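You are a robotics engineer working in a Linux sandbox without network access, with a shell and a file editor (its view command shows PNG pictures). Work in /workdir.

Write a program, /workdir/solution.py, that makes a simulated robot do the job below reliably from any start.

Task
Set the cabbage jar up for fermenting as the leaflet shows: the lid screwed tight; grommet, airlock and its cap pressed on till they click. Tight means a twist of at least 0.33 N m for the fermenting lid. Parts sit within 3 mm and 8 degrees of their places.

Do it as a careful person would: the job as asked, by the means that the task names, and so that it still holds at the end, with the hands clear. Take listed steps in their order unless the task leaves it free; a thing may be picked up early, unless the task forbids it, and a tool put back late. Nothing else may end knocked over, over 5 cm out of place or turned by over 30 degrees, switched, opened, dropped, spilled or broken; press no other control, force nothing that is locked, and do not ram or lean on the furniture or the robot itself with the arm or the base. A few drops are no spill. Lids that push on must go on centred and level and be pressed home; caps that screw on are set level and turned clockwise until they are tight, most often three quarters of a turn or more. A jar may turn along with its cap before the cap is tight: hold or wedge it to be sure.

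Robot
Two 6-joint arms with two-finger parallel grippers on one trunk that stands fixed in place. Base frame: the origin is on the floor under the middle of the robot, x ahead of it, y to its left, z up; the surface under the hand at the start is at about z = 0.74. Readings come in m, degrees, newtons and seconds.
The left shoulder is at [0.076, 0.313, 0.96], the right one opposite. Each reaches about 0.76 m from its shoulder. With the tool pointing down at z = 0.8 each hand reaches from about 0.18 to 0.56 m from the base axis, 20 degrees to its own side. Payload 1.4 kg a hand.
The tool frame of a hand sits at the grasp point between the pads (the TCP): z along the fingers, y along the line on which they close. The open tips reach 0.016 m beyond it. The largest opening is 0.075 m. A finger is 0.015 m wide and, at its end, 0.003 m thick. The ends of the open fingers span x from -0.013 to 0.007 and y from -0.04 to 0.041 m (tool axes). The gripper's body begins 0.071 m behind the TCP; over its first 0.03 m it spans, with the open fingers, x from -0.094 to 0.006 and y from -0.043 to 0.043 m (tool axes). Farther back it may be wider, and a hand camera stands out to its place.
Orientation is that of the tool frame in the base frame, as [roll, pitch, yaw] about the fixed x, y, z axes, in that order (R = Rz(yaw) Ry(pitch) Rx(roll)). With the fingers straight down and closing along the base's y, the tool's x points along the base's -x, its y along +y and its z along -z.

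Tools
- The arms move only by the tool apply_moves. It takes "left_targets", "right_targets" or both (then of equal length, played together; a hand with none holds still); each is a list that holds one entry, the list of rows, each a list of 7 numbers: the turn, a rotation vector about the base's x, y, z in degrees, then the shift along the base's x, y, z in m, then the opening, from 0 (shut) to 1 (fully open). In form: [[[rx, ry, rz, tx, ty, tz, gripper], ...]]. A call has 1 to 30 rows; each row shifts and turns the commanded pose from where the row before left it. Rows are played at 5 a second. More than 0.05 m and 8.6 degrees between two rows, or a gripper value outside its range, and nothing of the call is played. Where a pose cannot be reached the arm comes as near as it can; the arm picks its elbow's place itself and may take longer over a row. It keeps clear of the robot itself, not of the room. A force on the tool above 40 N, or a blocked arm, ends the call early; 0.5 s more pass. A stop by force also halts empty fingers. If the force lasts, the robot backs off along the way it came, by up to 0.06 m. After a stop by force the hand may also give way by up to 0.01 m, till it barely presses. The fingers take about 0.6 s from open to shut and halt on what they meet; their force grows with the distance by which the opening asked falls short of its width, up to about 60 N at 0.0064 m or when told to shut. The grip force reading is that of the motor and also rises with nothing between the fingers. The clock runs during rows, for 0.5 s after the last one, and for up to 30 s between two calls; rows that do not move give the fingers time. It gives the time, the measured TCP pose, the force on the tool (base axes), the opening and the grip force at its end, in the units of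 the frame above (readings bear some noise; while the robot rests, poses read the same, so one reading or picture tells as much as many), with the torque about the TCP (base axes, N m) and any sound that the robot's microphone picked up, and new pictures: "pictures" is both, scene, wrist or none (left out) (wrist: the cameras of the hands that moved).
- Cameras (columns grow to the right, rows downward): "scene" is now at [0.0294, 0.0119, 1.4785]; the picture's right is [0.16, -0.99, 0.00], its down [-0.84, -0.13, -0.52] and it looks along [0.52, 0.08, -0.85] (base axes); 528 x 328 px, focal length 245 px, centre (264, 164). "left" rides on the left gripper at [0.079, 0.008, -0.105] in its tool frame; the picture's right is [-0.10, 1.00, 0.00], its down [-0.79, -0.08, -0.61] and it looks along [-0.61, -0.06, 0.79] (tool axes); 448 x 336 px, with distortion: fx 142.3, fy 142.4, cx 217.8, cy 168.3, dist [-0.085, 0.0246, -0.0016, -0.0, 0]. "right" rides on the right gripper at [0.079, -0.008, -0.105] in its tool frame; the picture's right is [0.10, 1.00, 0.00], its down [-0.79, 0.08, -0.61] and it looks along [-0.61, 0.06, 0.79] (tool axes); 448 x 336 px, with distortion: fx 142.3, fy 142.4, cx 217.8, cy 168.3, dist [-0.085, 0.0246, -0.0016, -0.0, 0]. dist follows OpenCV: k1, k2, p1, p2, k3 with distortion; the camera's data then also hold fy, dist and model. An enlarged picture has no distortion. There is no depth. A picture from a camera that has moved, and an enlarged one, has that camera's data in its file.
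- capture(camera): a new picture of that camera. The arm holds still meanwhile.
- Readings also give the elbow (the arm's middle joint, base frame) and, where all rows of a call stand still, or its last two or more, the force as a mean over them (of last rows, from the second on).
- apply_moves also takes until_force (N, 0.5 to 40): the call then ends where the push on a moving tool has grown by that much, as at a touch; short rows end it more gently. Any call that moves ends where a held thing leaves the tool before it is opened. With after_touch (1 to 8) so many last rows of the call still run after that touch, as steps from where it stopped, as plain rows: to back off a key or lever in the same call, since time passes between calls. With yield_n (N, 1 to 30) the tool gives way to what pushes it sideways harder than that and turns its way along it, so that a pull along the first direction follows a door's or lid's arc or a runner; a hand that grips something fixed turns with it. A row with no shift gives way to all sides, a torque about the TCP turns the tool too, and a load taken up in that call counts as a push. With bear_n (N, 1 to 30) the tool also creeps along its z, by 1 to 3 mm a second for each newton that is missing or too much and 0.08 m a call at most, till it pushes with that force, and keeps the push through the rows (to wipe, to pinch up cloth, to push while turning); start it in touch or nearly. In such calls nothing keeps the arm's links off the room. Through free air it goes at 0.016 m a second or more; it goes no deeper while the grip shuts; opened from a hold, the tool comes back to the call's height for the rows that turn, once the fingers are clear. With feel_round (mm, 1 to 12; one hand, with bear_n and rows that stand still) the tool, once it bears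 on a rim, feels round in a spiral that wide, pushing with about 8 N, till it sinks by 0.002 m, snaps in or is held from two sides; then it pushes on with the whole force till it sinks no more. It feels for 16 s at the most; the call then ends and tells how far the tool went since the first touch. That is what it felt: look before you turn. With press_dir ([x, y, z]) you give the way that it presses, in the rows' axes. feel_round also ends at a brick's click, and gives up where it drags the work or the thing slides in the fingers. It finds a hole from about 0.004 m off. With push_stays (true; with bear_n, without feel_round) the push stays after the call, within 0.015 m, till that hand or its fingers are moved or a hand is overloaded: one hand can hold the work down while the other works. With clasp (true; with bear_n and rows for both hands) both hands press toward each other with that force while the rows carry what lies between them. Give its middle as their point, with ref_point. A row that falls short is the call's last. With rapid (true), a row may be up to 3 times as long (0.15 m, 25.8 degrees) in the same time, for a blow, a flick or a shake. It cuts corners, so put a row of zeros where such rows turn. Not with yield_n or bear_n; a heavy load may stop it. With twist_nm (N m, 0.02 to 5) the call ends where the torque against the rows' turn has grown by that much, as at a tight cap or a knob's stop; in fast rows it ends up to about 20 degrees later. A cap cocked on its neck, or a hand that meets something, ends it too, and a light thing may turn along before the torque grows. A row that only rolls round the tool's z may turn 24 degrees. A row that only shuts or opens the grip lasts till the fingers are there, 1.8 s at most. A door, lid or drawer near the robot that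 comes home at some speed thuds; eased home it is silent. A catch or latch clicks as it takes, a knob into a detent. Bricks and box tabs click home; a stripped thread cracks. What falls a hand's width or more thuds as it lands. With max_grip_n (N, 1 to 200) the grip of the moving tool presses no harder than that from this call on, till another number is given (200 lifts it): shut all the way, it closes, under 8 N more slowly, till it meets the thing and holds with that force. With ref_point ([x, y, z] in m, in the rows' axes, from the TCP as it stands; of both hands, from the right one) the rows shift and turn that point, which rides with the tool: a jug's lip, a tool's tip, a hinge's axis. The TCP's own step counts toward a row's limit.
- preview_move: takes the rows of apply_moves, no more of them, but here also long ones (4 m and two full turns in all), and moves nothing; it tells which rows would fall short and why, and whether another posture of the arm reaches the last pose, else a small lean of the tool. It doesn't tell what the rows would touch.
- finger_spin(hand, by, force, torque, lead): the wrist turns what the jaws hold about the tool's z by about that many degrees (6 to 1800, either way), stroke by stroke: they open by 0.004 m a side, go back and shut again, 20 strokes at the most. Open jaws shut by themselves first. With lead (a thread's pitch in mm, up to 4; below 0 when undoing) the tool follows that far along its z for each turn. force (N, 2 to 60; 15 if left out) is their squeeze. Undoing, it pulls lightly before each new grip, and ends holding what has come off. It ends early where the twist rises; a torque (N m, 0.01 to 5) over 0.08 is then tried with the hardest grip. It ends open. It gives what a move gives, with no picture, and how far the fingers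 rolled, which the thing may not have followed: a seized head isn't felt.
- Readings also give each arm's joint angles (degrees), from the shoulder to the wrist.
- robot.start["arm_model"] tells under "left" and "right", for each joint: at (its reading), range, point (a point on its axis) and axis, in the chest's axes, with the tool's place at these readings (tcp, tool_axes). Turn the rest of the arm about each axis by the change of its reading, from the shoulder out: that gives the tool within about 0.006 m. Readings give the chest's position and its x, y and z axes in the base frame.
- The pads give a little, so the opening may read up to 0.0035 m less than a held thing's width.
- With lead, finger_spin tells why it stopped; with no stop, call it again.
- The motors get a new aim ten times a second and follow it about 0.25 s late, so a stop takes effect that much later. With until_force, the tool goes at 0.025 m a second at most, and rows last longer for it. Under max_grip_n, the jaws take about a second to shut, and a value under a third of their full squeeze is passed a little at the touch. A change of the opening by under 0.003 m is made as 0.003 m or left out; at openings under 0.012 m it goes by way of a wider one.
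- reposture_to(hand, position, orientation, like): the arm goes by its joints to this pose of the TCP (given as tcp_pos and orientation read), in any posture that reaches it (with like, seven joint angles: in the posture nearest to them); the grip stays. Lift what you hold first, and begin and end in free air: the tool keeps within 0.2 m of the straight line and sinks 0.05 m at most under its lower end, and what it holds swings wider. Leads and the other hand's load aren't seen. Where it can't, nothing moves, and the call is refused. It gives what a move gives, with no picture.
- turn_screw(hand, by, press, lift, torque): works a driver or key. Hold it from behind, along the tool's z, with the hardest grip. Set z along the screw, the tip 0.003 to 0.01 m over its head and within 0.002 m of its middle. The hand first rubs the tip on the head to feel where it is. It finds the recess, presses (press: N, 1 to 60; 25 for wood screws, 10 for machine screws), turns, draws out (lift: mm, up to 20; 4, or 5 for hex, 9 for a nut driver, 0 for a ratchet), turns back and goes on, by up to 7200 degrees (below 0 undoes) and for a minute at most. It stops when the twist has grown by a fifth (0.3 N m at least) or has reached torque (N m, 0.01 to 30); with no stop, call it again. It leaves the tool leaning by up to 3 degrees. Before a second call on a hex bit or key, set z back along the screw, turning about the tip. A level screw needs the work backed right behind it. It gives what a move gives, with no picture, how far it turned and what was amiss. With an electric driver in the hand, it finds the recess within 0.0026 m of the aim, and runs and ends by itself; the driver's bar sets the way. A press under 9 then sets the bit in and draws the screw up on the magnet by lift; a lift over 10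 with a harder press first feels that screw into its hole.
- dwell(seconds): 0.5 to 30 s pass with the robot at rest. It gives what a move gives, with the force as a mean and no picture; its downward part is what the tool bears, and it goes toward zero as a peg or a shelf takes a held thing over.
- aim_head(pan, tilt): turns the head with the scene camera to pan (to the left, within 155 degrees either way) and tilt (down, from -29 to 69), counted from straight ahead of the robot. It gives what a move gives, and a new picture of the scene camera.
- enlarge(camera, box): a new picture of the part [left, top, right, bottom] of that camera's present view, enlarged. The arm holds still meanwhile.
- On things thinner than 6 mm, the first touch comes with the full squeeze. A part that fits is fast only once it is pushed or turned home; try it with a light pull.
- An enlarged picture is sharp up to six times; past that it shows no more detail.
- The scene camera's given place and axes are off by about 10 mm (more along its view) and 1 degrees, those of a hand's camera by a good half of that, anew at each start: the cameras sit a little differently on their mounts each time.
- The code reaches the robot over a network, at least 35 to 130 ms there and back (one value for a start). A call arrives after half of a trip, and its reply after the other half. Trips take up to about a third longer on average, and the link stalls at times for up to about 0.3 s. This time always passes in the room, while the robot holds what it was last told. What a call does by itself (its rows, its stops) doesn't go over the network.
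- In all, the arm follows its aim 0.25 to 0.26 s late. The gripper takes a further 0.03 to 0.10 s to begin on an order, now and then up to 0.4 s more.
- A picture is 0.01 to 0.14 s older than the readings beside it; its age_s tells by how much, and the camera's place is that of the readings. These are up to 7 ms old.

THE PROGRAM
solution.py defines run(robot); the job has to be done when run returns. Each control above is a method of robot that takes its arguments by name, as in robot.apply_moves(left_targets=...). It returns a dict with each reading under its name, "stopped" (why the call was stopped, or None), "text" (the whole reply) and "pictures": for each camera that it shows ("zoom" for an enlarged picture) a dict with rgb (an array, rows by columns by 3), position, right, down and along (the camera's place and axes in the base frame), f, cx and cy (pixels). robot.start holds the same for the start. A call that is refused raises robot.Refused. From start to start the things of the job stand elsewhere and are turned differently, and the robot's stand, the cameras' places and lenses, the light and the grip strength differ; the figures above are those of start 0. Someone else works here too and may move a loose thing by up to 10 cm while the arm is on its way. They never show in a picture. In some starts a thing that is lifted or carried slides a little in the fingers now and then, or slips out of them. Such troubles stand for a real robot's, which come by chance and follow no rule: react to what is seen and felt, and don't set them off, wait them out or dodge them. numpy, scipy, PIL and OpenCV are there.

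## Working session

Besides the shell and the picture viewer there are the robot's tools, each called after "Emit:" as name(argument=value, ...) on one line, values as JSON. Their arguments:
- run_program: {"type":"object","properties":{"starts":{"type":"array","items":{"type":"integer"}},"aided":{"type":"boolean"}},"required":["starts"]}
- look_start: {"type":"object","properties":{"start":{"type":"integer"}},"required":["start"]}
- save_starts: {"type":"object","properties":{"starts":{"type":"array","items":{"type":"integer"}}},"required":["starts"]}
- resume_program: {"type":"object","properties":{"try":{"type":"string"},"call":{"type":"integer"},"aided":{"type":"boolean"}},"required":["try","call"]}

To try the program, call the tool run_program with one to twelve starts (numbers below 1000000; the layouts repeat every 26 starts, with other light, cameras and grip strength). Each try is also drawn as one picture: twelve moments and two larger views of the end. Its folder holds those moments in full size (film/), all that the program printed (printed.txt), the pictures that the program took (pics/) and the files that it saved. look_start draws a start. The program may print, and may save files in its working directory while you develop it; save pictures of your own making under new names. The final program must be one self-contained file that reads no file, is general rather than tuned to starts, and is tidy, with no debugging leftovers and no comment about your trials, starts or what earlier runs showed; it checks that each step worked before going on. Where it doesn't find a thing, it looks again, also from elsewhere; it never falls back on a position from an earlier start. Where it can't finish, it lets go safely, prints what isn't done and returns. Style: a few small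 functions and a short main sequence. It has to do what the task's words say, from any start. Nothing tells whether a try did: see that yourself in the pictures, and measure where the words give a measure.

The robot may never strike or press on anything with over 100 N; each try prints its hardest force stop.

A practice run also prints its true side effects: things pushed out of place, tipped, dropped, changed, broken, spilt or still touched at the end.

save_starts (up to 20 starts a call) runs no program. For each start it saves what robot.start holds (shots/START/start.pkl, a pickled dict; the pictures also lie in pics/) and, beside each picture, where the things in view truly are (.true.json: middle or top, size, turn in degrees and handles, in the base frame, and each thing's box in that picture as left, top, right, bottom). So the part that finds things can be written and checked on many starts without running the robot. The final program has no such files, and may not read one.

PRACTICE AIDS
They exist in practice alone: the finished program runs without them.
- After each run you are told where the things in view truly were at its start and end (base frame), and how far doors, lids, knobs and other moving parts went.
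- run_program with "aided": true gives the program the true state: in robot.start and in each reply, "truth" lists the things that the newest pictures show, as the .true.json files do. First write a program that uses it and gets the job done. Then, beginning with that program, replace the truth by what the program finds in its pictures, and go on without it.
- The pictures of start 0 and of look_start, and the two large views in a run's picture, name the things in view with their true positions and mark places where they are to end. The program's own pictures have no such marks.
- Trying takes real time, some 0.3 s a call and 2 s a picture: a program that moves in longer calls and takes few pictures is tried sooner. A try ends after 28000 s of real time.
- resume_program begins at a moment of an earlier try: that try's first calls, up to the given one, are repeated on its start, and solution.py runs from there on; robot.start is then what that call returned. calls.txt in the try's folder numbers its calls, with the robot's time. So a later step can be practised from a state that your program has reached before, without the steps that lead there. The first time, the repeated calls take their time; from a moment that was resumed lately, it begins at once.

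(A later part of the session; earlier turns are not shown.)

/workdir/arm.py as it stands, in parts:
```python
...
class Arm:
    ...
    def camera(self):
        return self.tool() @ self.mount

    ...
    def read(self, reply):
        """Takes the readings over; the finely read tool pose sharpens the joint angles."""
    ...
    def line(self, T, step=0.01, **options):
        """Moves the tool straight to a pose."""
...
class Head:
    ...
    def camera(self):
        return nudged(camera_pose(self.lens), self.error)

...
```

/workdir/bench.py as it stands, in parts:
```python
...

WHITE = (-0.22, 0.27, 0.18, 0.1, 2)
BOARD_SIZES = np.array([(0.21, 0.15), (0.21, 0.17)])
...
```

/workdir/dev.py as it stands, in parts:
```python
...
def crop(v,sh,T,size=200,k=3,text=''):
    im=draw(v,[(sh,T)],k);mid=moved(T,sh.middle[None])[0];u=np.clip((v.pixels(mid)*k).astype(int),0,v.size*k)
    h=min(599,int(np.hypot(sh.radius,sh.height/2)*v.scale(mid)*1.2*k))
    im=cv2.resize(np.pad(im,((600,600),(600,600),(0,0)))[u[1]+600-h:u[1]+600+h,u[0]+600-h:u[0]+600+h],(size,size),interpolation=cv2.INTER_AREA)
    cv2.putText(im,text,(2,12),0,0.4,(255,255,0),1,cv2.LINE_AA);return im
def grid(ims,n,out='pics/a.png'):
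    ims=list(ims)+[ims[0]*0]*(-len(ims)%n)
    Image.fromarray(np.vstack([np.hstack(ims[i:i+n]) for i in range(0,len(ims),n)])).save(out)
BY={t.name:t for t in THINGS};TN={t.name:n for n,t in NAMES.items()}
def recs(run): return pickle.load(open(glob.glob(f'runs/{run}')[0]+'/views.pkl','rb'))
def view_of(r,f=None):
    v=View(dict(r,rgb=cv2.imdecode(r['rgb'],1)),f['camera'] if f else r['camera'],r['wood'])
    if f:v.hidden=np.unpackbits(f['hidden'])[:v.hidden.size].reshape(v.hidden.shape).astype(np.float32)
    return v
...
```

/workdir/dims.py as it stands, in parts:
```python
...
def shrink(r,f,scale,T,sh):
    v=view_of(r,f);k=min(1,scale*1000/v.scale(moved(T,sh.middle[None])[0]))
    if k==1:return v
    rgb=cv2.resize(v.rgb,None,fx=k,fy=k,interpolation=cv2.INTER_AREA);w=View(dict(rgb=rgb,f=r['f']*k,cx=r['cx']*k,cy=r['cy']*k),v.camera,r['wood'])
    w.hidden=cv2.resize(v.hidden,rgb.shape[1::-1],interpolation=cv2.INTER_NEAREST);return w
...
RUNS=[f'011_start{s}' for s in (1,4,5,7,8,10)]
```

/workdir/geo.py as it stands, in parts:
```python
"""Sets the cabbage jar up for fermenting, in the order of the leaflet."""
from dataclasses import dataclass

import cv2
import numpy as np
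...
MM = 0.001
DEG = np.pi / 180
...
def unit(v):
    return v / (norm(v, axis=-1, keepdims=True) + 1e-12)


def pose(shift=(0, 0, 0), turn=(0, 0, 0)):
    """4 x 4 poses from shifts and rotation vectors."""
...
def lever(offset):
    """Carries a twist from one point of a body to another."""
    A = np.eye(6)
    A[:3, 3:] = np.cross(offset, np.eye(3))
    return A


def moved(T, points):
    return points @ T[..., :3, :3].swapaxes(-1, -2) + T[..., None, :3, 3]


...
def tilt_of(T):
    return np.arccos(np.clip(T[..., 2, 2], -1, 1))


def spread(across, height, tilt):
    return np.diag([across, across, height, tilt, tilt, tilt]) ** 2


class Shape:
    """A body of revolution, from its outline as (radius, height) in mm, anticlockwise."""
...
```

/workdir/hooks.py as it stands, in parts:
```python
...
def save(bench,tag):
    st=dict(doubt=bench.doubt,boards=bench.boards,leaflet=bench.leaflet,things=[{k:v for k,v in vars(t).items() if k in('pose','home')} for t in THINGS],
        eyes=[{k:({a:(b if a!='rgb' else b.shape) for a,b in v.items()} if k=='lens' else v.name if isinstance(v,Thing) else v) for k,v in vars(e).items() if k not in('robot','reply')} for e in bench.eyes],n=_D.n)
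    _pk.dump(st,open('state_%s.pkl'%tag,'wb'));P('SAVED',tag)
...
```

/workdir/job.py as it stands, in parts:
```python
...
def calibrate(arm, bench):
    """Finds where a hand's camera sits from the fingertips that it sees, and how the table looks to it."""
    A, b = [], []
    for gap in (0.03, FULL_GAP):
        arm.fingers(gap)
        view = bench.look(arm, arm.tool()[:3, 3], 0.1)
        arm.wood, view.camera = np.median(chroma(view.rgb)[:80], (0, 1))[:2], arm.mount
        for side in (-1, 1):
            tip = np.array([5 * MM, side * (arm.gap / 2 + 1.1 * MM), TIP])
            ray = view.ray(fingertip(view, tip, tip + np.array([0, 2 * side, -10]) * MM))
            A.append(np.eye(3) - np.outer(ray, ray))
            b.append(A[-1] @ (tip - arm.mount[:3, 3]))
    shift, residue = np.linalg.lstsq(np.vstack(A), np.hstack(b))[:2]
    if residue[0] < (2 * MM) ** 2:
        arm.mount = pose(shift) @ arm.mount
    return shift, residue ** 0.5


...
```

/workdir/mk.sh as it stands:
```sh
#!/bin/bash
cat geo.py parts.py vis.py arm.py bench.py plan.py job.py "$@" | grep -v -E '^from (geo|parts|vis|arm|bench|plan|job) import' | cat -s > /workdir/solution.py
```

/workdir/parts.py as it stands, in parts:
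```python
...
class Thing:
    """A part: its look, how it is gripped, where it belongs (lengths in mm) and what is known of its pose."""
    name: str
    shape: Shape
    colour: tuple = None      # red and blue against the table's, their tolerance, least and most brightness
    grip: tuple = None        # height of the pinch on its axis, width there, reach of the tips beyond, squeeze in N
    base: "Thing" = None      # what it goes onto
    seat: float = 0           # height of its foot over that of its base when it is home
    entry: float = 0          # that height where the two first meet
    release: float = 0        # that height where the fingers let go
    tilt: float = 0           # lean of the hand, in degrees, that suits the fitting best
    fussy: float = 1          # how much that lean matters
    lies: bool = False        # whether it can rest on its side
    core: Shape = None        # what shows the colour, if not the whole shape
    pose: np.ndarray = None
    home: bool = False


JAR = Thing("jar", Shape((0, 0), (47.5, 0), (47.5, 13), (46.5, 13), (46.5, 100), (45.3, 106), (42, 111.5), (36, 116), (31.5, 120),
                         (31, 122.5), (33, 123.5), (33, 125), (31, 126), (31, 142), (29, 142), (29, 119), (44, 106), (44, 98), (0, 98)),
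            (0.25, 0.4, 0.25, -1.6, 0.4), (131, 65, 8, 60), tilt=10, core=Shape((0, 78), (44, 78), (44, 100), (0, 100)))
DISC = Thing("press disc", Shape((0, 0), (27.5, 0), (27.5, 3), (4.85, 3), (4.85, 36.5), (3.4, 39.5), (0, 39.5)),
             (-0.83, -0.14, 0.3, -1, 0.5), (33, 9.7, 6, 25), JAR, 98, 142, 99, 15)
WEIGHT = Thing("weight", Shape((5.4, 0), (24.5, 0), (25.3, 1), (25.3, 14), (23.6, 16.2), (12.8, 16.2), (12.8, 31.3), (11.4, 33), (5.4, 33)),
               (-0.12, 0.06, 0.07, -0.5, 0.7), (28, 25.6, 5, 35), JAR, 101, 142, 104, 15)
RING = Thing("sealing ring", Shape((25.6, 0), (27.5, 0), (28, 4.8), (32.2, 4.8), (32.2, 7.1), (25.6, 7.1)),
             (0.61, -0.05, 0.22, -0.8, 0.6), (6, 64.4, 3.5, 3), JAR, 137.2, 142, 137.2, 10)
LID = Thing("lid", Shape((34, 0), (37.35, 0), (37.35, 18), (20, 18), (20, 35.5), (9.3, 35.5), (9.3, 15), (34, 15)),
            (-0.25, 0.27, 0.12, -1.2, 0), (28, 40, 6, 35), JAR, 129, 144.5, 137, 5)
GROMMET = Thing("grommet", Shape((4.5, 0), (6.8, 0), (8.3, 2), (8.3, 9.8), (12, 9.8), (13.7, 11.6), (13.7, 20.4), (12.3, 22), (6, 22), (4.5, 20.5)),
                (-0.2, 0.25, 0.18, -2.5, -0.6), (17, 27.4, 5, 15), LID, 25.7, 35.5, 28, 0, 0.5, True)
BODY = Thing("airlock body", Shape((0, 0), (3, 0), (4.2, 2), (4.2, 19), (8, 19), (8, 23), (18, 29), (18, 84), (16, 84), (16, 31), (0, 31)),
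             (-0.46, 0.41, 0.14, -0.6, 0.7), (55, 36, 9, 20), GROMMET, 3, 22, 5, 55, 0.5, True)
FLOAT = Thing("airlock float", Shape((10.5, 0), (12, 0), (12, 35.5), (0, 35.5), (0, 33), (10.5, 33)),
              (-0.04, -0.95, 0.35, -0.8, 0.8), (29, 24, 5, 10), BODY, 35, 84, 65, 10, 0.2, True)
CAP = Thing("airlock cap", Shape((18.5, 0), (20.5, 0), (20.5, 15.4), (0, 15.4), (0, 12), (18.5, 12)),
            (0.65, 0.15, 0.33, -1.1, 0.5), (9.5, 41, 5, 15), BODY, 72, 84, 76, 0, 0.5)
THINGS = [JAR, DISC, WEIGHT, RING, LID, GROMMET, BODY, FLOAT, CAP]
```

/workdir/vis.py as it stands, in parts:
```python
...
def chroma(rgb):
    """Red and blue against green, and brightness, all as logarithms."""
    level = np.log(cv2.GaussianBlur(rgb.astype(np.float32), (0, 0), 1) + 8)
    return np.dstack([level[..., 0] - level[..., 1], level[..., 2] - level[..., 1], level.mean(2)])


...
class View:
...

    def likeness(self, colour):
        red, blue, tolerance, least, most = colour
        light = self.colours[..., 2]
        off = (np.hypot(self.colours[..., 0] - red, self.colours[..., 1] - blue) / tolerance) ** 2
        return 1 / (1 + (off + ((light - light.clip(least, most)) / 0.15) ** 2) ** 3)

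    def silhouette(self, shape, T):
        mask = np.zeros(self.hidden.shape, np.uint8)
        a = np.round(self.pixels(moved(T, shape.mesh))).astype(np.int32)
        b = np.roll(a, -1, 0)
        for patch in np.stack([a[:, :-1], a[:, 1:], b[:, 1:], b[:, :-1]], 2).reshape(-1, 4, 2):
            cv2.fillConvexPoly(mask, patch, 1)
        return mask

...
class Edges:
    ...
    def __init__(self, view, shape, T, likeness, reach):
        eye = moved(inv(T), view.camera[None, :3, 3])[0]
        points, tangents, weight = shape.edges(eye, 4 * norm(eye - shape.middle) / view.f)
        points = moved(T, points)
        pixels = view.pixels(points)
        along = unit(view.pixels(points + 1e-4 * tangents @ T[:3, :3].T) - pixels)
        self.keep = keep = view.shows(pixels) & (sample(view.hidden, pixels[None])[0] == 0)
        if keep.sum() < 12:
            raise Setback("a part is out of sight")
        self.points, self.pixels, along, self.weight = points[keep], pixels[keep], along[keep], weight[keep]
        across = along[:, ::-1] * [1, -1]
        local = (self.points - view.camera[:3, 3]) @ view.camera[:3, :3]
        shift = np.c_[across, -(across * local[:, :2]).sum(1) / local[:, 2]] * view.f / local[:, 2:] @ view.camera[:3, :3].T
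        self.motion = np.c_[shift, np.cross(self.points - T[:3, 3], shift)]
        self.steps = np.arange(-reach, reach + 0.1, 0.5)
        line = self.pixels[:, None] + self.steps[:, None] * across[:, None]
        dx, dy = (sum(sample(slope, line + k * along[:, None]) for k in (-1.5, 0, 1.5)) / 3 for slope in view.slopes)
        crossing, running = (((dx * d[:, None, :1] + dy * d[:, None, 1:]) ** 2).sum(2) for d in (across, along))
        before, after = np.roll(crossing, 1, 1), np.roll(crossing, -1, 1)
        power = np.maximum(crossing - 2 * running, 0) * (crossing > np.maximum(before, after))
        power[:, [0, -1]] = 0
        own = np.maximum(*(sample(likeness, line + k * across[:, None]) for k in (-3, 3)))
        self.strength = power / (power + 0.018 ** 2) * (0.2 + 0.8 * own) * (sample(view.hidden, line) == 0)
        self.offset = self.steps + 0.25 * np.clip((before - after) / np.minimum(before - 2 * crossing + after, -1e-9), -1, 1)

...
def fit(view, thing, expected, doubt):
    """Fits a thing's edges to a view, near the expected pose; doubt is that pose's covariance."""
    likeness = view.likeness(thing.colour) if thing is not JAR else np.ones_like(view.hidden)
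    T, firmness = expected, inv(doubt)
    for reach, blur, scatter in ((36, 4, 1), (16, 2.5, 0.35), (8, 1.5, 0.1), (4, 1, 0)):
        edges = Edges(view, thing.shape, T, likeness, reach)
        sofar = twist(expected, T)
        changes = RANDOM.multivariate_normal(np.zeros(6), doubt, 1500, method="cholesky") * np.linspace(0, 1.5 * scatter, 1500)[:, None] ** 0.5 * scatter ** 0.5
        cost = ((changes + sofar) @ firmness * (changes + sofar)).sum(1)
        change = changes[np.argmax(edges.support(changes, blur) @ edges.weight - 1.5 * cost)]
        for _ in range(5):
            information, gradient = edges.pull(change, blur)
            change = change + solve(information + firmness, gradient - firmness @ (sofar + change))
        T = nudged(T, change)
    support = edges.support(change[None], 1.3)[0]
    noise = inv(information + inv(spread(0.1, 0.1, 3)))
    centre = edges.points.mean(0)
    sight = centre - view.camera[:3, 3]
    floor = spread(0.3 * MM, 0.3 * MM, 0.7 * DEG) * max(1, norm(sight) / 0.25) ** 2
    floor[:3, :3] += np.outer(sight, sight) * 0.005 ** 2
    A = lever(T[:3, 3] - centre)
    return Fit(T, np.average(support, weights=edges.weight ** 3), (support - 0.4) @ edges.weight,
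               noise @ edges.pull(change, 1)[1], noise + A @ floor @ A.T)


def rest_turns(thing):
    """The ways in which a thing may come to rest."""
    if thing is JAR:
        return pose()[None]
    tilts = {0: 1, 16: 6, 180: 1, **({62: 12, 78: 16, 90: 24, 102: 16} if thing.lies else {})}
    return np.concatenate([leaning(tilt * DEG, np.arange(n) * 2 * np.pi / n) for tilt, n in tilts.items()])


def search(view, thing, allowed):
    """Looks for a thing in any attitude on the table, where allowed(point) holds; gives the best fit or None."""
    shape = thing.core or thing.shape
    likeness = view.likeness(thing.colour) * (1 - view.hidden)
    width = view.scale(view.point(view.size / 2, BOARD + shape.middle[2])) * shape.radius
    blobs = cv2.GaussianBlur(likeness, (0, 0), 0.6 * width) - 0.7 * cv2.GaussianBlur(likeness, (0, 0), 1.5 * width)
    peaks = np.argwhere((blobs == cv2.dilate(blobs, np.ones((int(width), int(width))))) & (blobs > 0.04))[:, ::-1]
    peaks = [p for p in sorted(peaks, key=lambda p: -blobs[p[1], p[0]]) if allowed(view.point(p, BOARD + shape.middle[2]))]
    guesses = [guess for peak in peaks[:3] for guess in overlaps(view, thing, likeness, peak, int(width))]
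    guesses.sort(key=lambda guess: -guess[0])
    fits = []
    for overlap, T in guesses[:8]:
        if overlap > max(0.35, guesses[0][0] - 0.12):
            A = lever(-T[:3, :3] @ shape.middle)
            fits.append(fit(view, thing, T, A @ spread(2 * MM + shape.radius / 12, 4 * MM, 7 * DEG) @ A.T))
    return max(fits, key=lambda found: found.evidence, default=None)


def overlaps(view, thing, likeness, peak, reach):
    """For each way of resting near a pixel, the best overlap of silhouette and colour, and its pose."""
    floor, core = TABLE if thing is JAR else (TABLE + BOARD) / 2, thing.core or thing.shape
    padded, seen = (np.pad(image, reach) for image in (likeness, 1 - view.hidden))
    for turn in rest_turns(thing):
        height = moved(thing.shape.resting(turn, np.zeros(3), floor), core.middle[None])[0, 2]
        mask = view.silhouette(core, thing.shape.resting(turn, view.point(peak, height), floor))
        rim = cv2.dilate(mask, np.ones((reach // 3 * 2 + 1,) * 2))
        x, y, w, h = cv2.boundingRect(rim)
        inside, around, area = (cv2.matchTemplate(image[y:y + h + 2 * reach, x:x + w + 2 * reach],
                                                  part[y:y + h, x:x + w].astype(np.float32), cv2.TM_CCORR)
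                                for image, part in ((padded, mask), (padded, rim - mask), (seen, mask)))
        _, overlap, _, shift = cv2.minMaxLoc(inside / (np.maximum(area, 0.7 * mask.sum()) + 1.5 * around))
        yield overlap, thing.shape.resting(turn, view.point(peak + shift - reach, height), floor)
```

View /workdir/pics/a.png

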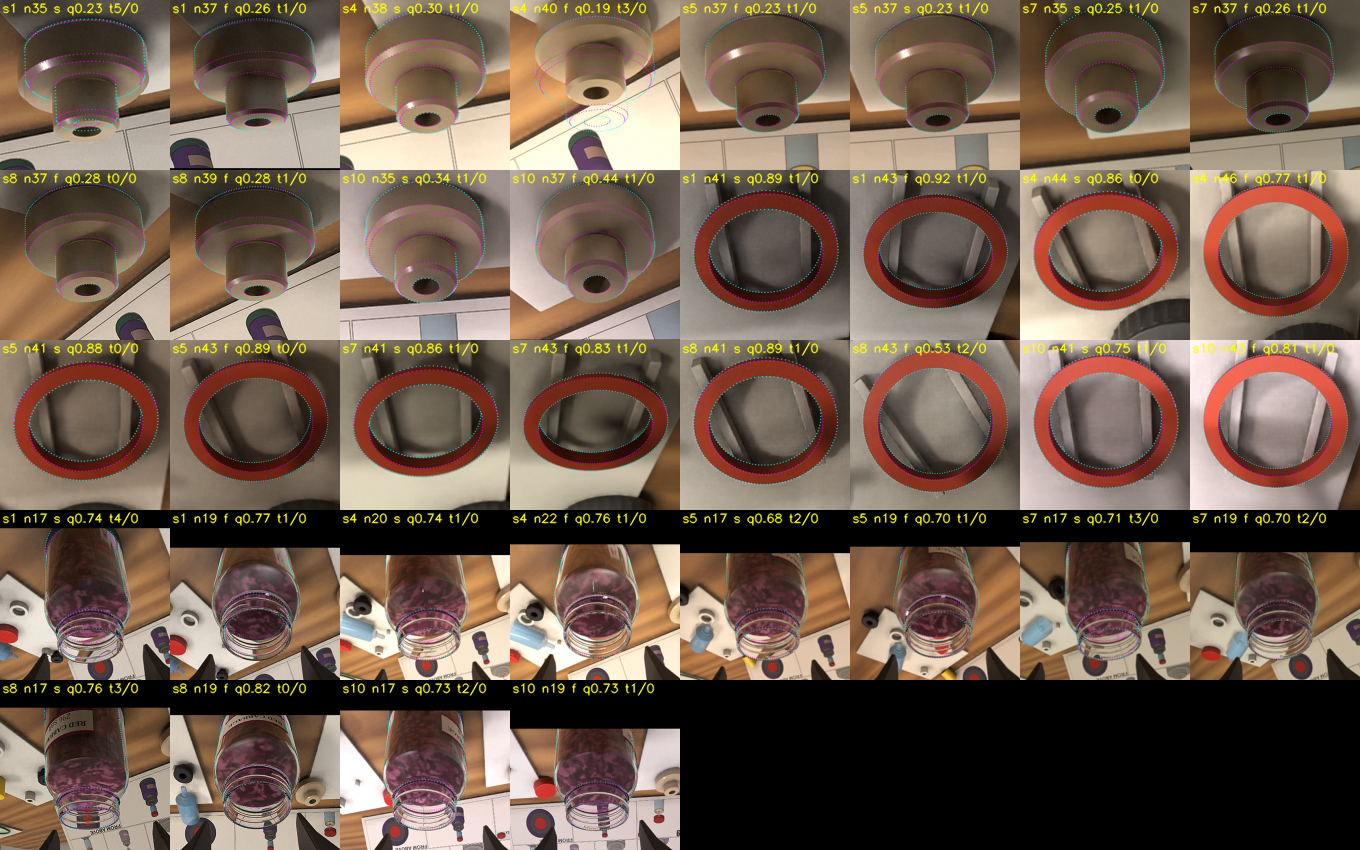

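```bash
cd /workdir && cat > t12.py <<'E'
from dims import *
import matplotlib;matplotlib.use('Agg')
import matplotlib.pyplot as plt
fig,ax=plt.subplots(2,2,figsize=(15,11))
cols=dict(zip(THINGS,['purple','green','tan','orangered','navy','black','deepskyblue','gold','red']))
for run in RUNS:
    R=recs(run);print(run,{r['side']:np.round(r['wood'],2).tolist() for r in R})
    for r in R:
        for f in r['fits']:
            th=BY[f['name']];t=r['truth'].get(TN[th.name])
            if f['pose'] is None or not t or f['q']<(0.2 if th is WEIGHT else 0.45):continue
            if norm(moved(f['pose'],th.shape.middle[None])[0]-t['centre'])>0.028:continue
            v=view_of(r,f);m=cv2.erode(v.silhouette(th.core or th.shape,f['pose']),np.ones((3,3)))*(v.hidden==0)>0
            if m.sum()<30:continue
            c=v.colours[m];c=c[np.random.choice(len(c),25)];k=int(r['side']=='scene')
            ax[0,k].scatter(c[:,0],c[:,1],s=3,c=cols[th]);ax[1,k].scatter(c[:,2],c[:,0],s=3,c=cols[th])
for a in ax.ravel():a.grid()
for a in ax[0]:a.set_xlim(-1.2,1.3);a.set_ylim(-1.6,0.9)
for a in ax[1]:a.set_xlim(-2.5,1.2);a.set_ylim(-1.2,1.3)
plt.tight_layout();plt.savefig('pics/a.png',dpi=85)
E
python t12.py
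```

```text
Traceback (most recent call last):
  File "/workdir/t12.py", line 2, in <module>
    import matplotlib;matplotlib.use('Agg')
    ^^^^^^^^^^^^^^^^^
ModuleNotFoundError: No module named 'matplotlib'
```

View /workdir/pics/a.png

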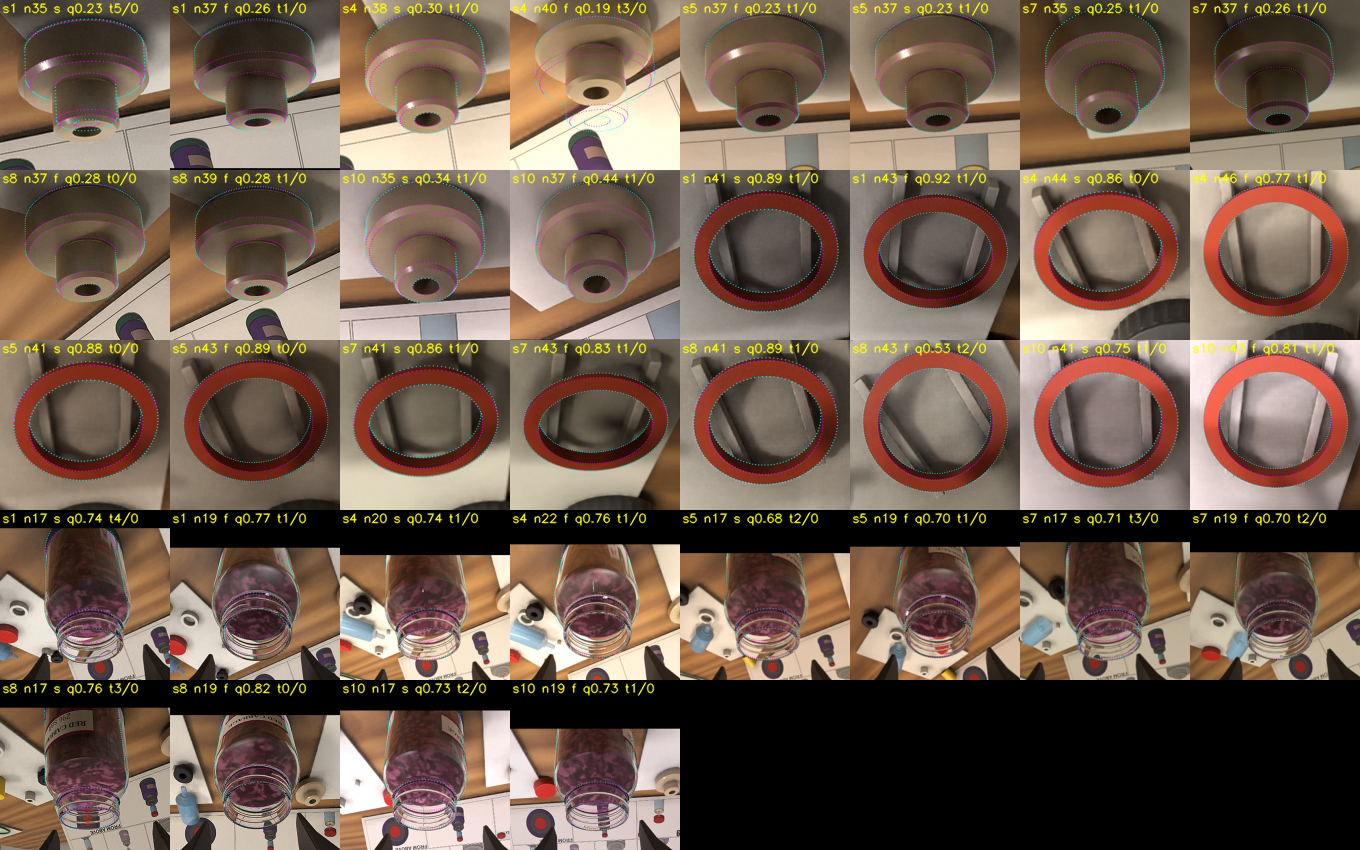

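```bash
cd /workdir && cat > t12.py <<'E'
from dims import *
im=np.full((900,1200,3),255,np.uint8)
cols=dict(zip(THINGS,[(160,0,160),(0,160,0),(200,150,80),(255,120,0),(0,0,160),(0,0,0),(0,190,255),(220,200,0),(255,0,0)]))
def px(k,row,x,y):
    if row==0:return int(k*600+(x+1.2)*240),int((0.8-y)*240)
    return int(k*600+(x+2.5)*160),int(580+(1.2-y)*140)
for k in(0,1):
    for g in np.arange(-2.5,1.3,.25):
        c=(120,)*3 if g==0 else (225,)*3
        if g>-1.2:cv2.line(im,px(k,0,g,-1.5),px(k,0,g,.8),c);cv2.line(im,px(k,1,-2.5,g),px(k,1,1.2,g),c)
        if -1.6<g<.8:cv2.line(im,px(k,0,-1.2,g),px(k,0,1.25,g),c)
        if g%.5==0:cv2.line(im,px(k,1,g,-1.1),px(k,1,g,1.2),c)
for run in RUNS:
    R=recs(run);print(run,{r['side']:np.round(r['wood'],2).tolist() for r in R});W=[]
    for r in R:
        for f in r['fits']:
            th=BY[f['name']];t=r['truth'].get(TN[th.name])
            if f['pose'] is None or not t or f['q']<(0.2 if th is WEIGHT else 0.45):continue
            if norm(moved(f['pose'],th.shape.middle[None])[0]-t['centre'])>0.028:continue
            v=view_of(r,f);m=cv2.erode(v.silhouette(th.core or th.shape,f['pose']),np.ones((3,3)))*(v.hidden==0)>0
            if m.sum()<30:continue
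            c=v.colours[m];k=int(r['side']=='scene')
            if th is WEIGHT:W.append((r['side'][0],np.median(c,0).astype(float).round(2).tolist()))
            for a in c[np.random.choice(len(c),25)]:cv2.circle(im,px(k,0,a[0],a[1]),1,cols[th],-1);cv2.circle(im,px(k,1,a[2],a[0]),1,cols[th],-1)
    print('   ',W[:4])
Image.fromarray(im).save('pics/a.png')
E
python t12.py
```

```text
011_start1 {'scene': [0.23000000417232513, -0.23000000417232513], 'left': [0.28999999165534973, -0.33000001311302185], 'right': [0.25999999046325684, -0.3100000023841858]}
    [('s', [-0.12, 0.06, 0.29]), ('s', [-0.11, 0.05, 0.23]), ('l', [-0.14, 0.11, -0.4]), ('l', [-0.13, 0.1, -0.5])]
011_start4 {'scene': [0.28999999165534973, -0.30000001192092896], 'left': [0.33000001311302185, -0.4099999964237213], 'right': [0.3100000023841858, -0.36000001430511475]}
    [('s', [-0.11, 0.05, 0.22]), ('s', [-0.1, 0.05, 0.21]), ('l', [-0.15, 0.14, -0.16])]
011_start5 {'scene': [0.25, -0.28999999165534973], 'left': [0.3700000047683716, -0.41999998688697815], 'right': [0.3400000035762787, -0.3799999952316284]}
    [('s', [-0.12, 0.05, 0.28]), ('s', [-0.12, 0.05, 0.23]), ('l', [-0.15, 0.14, -0.13]), ('l', [-0.15, 0.14, -0.13])]
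011_start7 {'scene': [0.3700000047683716, -0.4099999964237213], 'left': [0.3199999928474426, -0.4300000071525574], 'right': [0.3400000035762787, -0.3799999952316284]}
    [('s', [-0.11, 0.07, 0.25]), ('s', [-0.11, 0.06, 0.22]), ('l', [-0.15, 0.13, -0.15]), ('l', [-0.16, 0.13, -0.33])]
011_start8 {'scene': [0.25, -0.2800000011920929], 'left': [0.3199999928474426, -0.38999998569488525], 'right': [0.30000001192092896, -0.3499999940395355]}
    [('s', [-0.12, 0.05, 0.2]), ('s', [-0.12, 0.05, 0.2]), ('l', [-0.16, 0.14, -0.28]), ('l', [-0.15, 0.12, -0.37])]
011_start10 {'scene': [0.23999999463558197, -0.23000000417232513], 'left': [0.33000001311302185, -0.28999999165534973], 'right': [0.30000001192092896, -0.33000001311302185]}
    [('s', [-0.1, 0.05, 0.23]), ('s', [-0.1, 0.04, 0.2]), ('l', [-0.15, 0.12, -0.08]), ('l', [-0.14, 0.11, -0.14])]
```

View /workdir/pics/a.png

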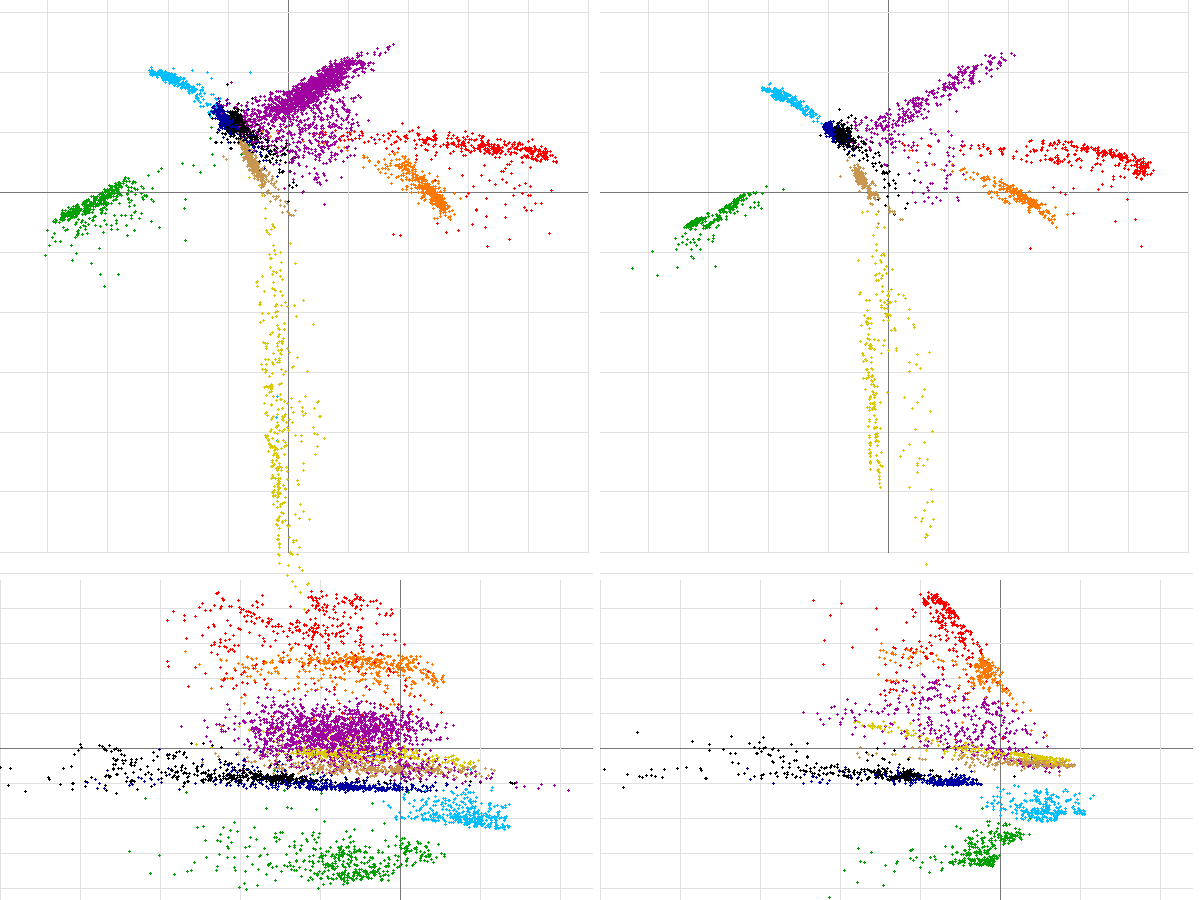

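```bash
cd /workdir && python - <<'E'
import re
s=open('parts.py').read()
a=s.index('JAR = Thing(')
s=s[:a]+'''JAR = Thing("jar", Shape((0, 0), (47.5, 0), (47.5, 13), (46.5, 13), (46.5, 100), (45.3, 106), (42, 111.5), (36, 116), (31.5, 120),
                         (31, 122.5), (33, 123.5), (33, 125), (31, 126), (31, 142), (29, 142), (29, 119), (44, 106), (44, 98), (0, 98)),
            ((0.1, 0.32), (0.42, 0.52), 0.17, -1.6, 0.4), (131, 65, 8, 60), tilt=10, core=Shape((0, 78), (44, 78), (44, 100), (0, 100)))
DISC = Thing("press disc", Shape((0, 0), (27.5, 0), (27.5, 2.9), (4.9, 2.9), (4.9, 36.5), (3.5, 39.2), (0, 39.2)),
             ((-0.55, -0.02), (-0.95, -0.18), 0.2, -1.5, 0.6), (33, 9.7, 6, 25), JAR, 98, 142, 99, 15)
WEIGHT = Thing("weight", Shape((5.4, 0), (24.5, 0), (25.3, 1), (25.3, 14), (23.6, 16.2), (12.8, 16.2), (12.8, 31.3), (11.4, 33), (5.4, 33)),
               ((-0.135, 0.11), (-0.1, 0.04), 0.055, -1, 0.7), (28, 25.6, 5, 35), JAR, 101, 142, 104, 15)
RING = Thing("sealing ring", Shape((25.6, 0), (27.5, 0), (28, 4.8), (32.2, 4.8), (32.2, 7.1), (25.6, 7.1)),
             ((0.43, 0.06), (0.7, -0.13), 0.14, -1.3, 0.6), (6, 64.4, 3.5, 3), JAR, 137.2, 142, 137.2, 10)
LID = Thing("lid", Shape((34, 0), (37.35, 0), (37.35, 18), (20, 18.5), (20, 35.3), (9.3, 35.3), (9.3, 15), (34, 15)),
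            ((-0.25, 0.28), (-0.2, 0.22), 0.1, -1.3, 0), (28, 40, 6, 35), JAR, 129, 144.5, 137, 5)
GROMMET = Thing("grommet", Shape((4.5, 0), (7.3, 0), (8.8, 2.6), (8.8, 9.8), (12.2, 9.8), (13.7, 11.4), (13.7, 20.2), (12.3, 21.9), (6, 21.9), (4.5, 20.3)),
                ((-0.2, 0.26), (-0.1, 0.15), 0.15, -3, -0.6), (17, 27.4, 5, 15), LID, 25.5, 35.3, 28, 0, 0.5, True)
BODY = Thing("airlock body", Shape((0, 0), (3.3, 0), (4.4, 1.6), (4.4, 18.1), (8, 18.1), (8, 20.9), (18.1, 27.3), (18.1, 84), (16.5, 84), (16.5, 31), (0, 31)),
             ((-0.34, 0.33), (-0.54, 0.46), 0.09, -0.6, 1), (55, 36, 9, 20), GROMMET, 3.8, 22, 5, 55, 0.5, True)
FLOAT = Thing("airlock float", Shape((10.3, 0), (12, 0), (12, 35.5), (0, 35.5), (0, 33), (10.3, 33)),
              ((-0.06, -0.45), (0.03, -1.6), 0.25, -1.5, 0.8), (29, 24, 5, 10), BODY, 35, 84, 65, 10, 0.2, True)
CAP = Thing("airlock cap", Shape((18.5, 0), (20.4, 0), (20.4, 15.8), (0, 15.8), (0, 13), (18.5, 13)),
            ((0.35, 0.19), (1.15, 0.08), 0.15, -1.6, 0.5), (9.5, 41, 5, 15), BODY, 72, 84, 76, 0, 0.5)
THINGS = [JAR, DISC, WEIGHT, RING, LID, GROMMET, BODY, FLOAT, CAP]
'''
s=s.replace("# red and blue against the table's, their tolerance, least and most brightness","# palest and deepest (red, blue) against the table's, tolerance, least and most brightness")
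open('parts.py','w').write(s)
s=open('vis.py').read()
s=s.replace('''        red, blue, tolerance, least, most = colour
        light = self.colours[..., 2]
        off = (np.hypot(self.colours[..., 0] - red, self.colours[..., 1] - blue) / tolerance) ** 2
''','''        pale, deep, tolerance, least, most = colour
        tint, light, span = self.colours[..., :2] - np.float32(pale), self.colours[..., 2], np.float32(deep) - np.float32(pale)
        off = (norm(tint - (tint @ span / (span @ span)).clip(0, 1)[..., None] * span, axis=2) / tolerance) ** 2
''')
s=s.replace("(0.2 + 0.8 * own)","(0.35 + 0.65 * own)")
s=s.replace("{0: 1, 16: 6, 180: 1, **","{0: 1, 16: 6, **")
s=s.replace('''            A = lever(-T[:3, :3] @ shape.middle)
            fits.append(fit(view, thing, T, A @ spread(2 * MM + shape.radius / 12, 4 * MM, 7 * DEG) @ A.T))
''','''            A, ray = lever(-T[:3, :3] @ shape.middle), np.r_[unit(T[:3, 3] - view.camera[:3, 3]), 0, 0, 0]
            doubt = spread(2 * MM + shape.radius / 12, 3 * MM, 7 * DEG) + np.outer(ray, ray) * (9 * MM) ** 2
            fits.append(fit(view, thing, T, A @ doubt @ A.T))
''')
open('vis.py','w').write(s)
s=open('bench.py').read()
s=s.replace("WHITE = (-0.22, 0.27, 0.18, 0.1, 2)","WHITE = ((-0.21, 0.26), (-0.23, 0.28), 0.17, 0.1, 2)")
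open('bench.py','w').write(s)
s=open('job.py').read()
s=s.replace("np.median(chroma(view.rgb)[:80], (0, 1))[:2], arm.mount","np.median(chroma(view.rgb)[:80], (0, 1))[:2] * 0.89, arm.mount")
open('job.py','w').write(s)
E
cat > t13.py <<'E'
import sys,time
from dims import *
from multiprocessing import Pool
cv2.setNumThreads(1)
def job(run):
    out=[]
    for r in recs(run):
        if r['side']=='scene' or not r['fits']:continue
        r['wood']=np.array(r['wood'])*.89
        f=r['fits'][0];th=BY[f['name']];t=r['truth'].get(TN[th.name])
        if not t:continue
        v=shrink(r,f,2.8,pose(np.array(t['centre'])-th.shape.middle),th.shape)
        g=search(v,th,lambda p:True)
        if g is None:out.append((run,r['n'],th.name,0,99,99,cv2.resize(v.rgb,(200,200))));continue
        e=norm(moved(g.pose,th.shape.middle[None])[0]-t['centre'])*1000;dt=abs(tilt_of(g.pose)/DEG-t['tilt'])
        out.append((run,r['n'],th.name,g.quality,e,dt,crop(v,th.shape,g.pose,200,3,'%s n%d q%.2f e%.0f t%.0f'%(run[9:],r['n'],g.quality,e,dt))))
    return out
if __name__=='__main__':
    O=sum(Pool(2).map(job,RUNS),[])
    for th in THINGS:
        o=[x for x in O if x[2]==th.name];print('%-14s'%th.name,len(o),'q',np.sort([x[3] for x in o])[[0,1,2,len(o)//2,-1]],'e',np.sort([x[4] for x in o])[[len(o)//2,-2,-1]],'dt',np.sort([x[5] for x in o])[[len(o)//2,-3,-2,-1]])
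    bad=[x[6] for x in O if x[3]<.66 or x[5]>5 or x[4]>22];print(len(bad));grid(bad[:28],7)
E
time OMP_NUM_THREADS=1 python t13.py
```

```text
jar            72 q [0.   0.   0.64 0.74 0.83] e [ 8.23 99.   99.  ] dt [ 1.69  9.18 99.   99.  ]
press disc     18 q [0.76 0.78 0.79 0.91 0.96] e [ 7.05 18.15 18.83] dt [0.92 1.36 1.73 5.51]
weight         18 q [0.6  0.63 0.63 0.72 0.83] e [12.56 17.1  18.39] dt [1.06 1.36 1.5  1.63]
sealing ring   18 q [0.8  0.91 0.93 0.95 0.97] e [11.25 14.74 17.63] dt [0.85 1.31 1.45 2.32]
lid            18 q [0.59 0.59 0.64 0.76 0.88] e [ 9.5  13.97 14.14] dt [0.78 1.2  1.31 1.45]
grommet        18 q [0.46 0.46 0.49 0.87 0.91] e [11.53 17.24 18.23] dt [  2.13  86.47 100.48 107.06]
airlock body   18 q [0.63 0.68 0.72 0.83 0.9 ] e [ 7.72 28.93 37.26] dt [ 0.8   1.89  2.24 19.99]
airlock float  15 q [0.76 0.77 0.78 0.87 0.96] e [ 8.87 14.87 17.22] dt [ 1.42  2.33  2.79 20.4 ]
airlock cap    18 q [0.67 0.72 0.76 0.83 0.95] e [10.06 18.95 19.62] dt [1.57 2.11 2.37 2.65]
30
real	0m54.021s
user	1m33.020s
sys	0m0.267s
```

View /workdir/pics/a.png

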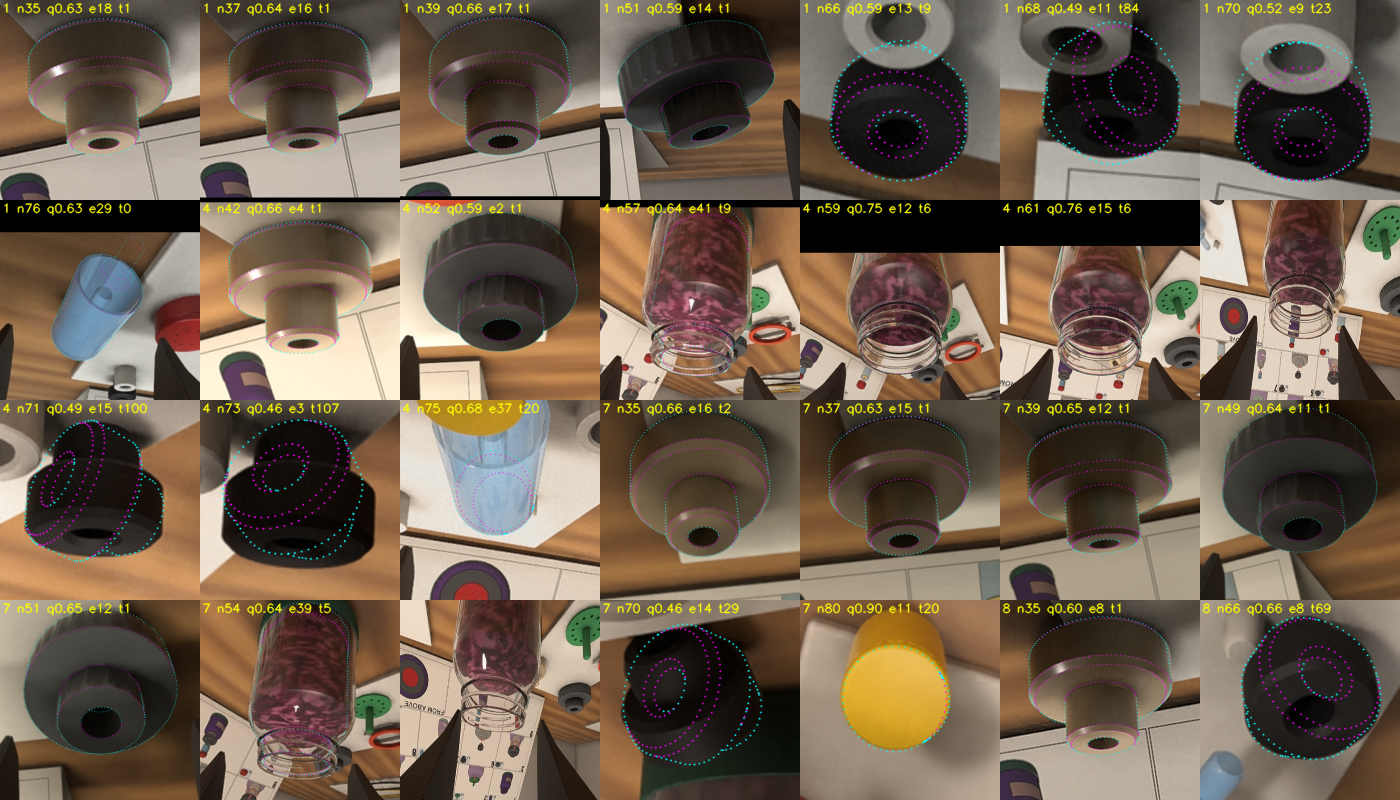

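```bash
cd /workdir && python - <<'E'
s=open('vis.py').read()
a=s.index("    guesses = [guess for peak in peaks[:3]");b=s.index("def overlaps")
s=s[:a]+'''    guesses = [guess for peak in peaks[:3] for guess in overlaps(view, thing, likeness, peak, int(width))]
    guesses.sort(key=lambda guess: -guess[0] - 0.1 * (tilt_of(guess[1]) < DEG))
    starts = [T for overlap, T in guesses[:16] if overlap > max(0.3, guesses[0][0] - 0.2)]
    fits = []
    for _ in range(2):
        for T in starts:
            A, ray = lever(-T[:3, :3] @ thing.shape.middle), np.r_[unit(T[:3, 3] - view.camera[:3, 3]), 0, 0, 0]
            doubt = spread(2 * MM + shape.radius / 12, 3 * MM, 7 * DEG) + np.outer(ray, ray) * (9 * MM) ** 2
            fits.append(fit(view, thing, T, A @ doubt @ A.T))
        fits.sort(key=lambda found: -found.evidence)
        starts = [found.pose for found in fits[:4]] + [found.pose @ pose(2 * core_middle(thing), (np.pi, 0, 0)) for found in fits[:2] if thing.lies]
    return fits[0] if fits else None


def core_middle(thing):
    return (thing.core or thing.shape).middle


'''+s[b:]
s=s.replace("core_middle(thing), (np","shape.middle, (np").replace('''def core_middle(thing):
    return (thing.core or thing.shape).middle


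''','')
s=s.replace('''    likeness = view.likeness(thing.colour) if thing is not JAR else np.ones_like(view.hidden)
''','''    likeness = view.likeness(thing.colour) if thing is not JAR else np.ones_like(view.hidden)
''')
s=s.replace('''    def likeness(self, colour):
''','''    @cache
    def likeness(self, colour):
''')
open('vis.py','w').write(s)
s=open('geo.py').read()
s=s.replace("from dataclasses import dataclass\n","from dataclasses import dataclass\nfrom functools import lru_cache\n")
open('geo.py','w').write(s)
s=open('vis.py').read().replace("@cache","@lru_cache(32)");open('vis.py','w').write(s)
s=open('parts.py').read()
s=s.replace("(55, 36, 9, 20), GROMMET, 3.8, 22, 5, 55, 0.5, True)","(55, 36, 9, 20), GROMMET, 3.8, 22, 5, 55, 0.5, True,\n             Shape((0, 24), (18, 27), (18, 84), (0, 84)))")
open('parts.py','w').write(s)
E
sed -i 's/x\[3\]<.66 or x\[5\]>5 or x\[4\]>22/x[3]<.58 or x[5]>5 or x[4]>22/' t13.py; time OMP_NUM_THREADS=1 python t13.py
```

```text
jar            72 q [0.49 0.62 0.65 0.76 0.83] e [ 8.64 38.81 42.84] dt [ 1.73  6.02  8.55 12.78]
press disc     18 q [0.76 0.8  0.86 0.91 0.96] e [ 7.11 18.16 18.81] dt [0.87 1.27 1.36 1.73]
weight         18 q [0.6  0.63 0.64 0.73 0.82] e [12.54 17.17 18.51] dt [1.05 1.38 1.5  1.63]
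sealing ring   18 q [0.81 0.93 0.93 0.95 0.97] e [11.25 14.78 17.68] dt [0.87 1.38 1.45 2.14]
lid            18 q [0.59 0.59 0.63 0.76 0.88] e [ 9.48 13.99 14.18] dt [0.78 1.2  1.34 1.44]
grommet        18 q [0.49 0.67 0.7  0.89 0.95] e [12.39 18.11 18.25] dt [ 1.09  1.86  2.21 44.3 ]
airlock body   18 q [0.63 0.75 0.77 0.83 0.9 ] e [ 7.74 17.75 18.27] dt [0.93 1.91 2.08 2.23]
airlock float  15 q [0.77 0.77 0.77 0.86 0.97] e [ 8.87 14.91 17.24] dt [  2.74 178.26 178.82 179.5 ]
airlock cap    18 q [0.58 0.72 0.76 0.83 0.95] e [10.12 18.99 19.6 ] dt [1.57 2.08 2.16 2.62]
13
real	1m19.982s
user	2m34.502s
sys	0m0.593s
```

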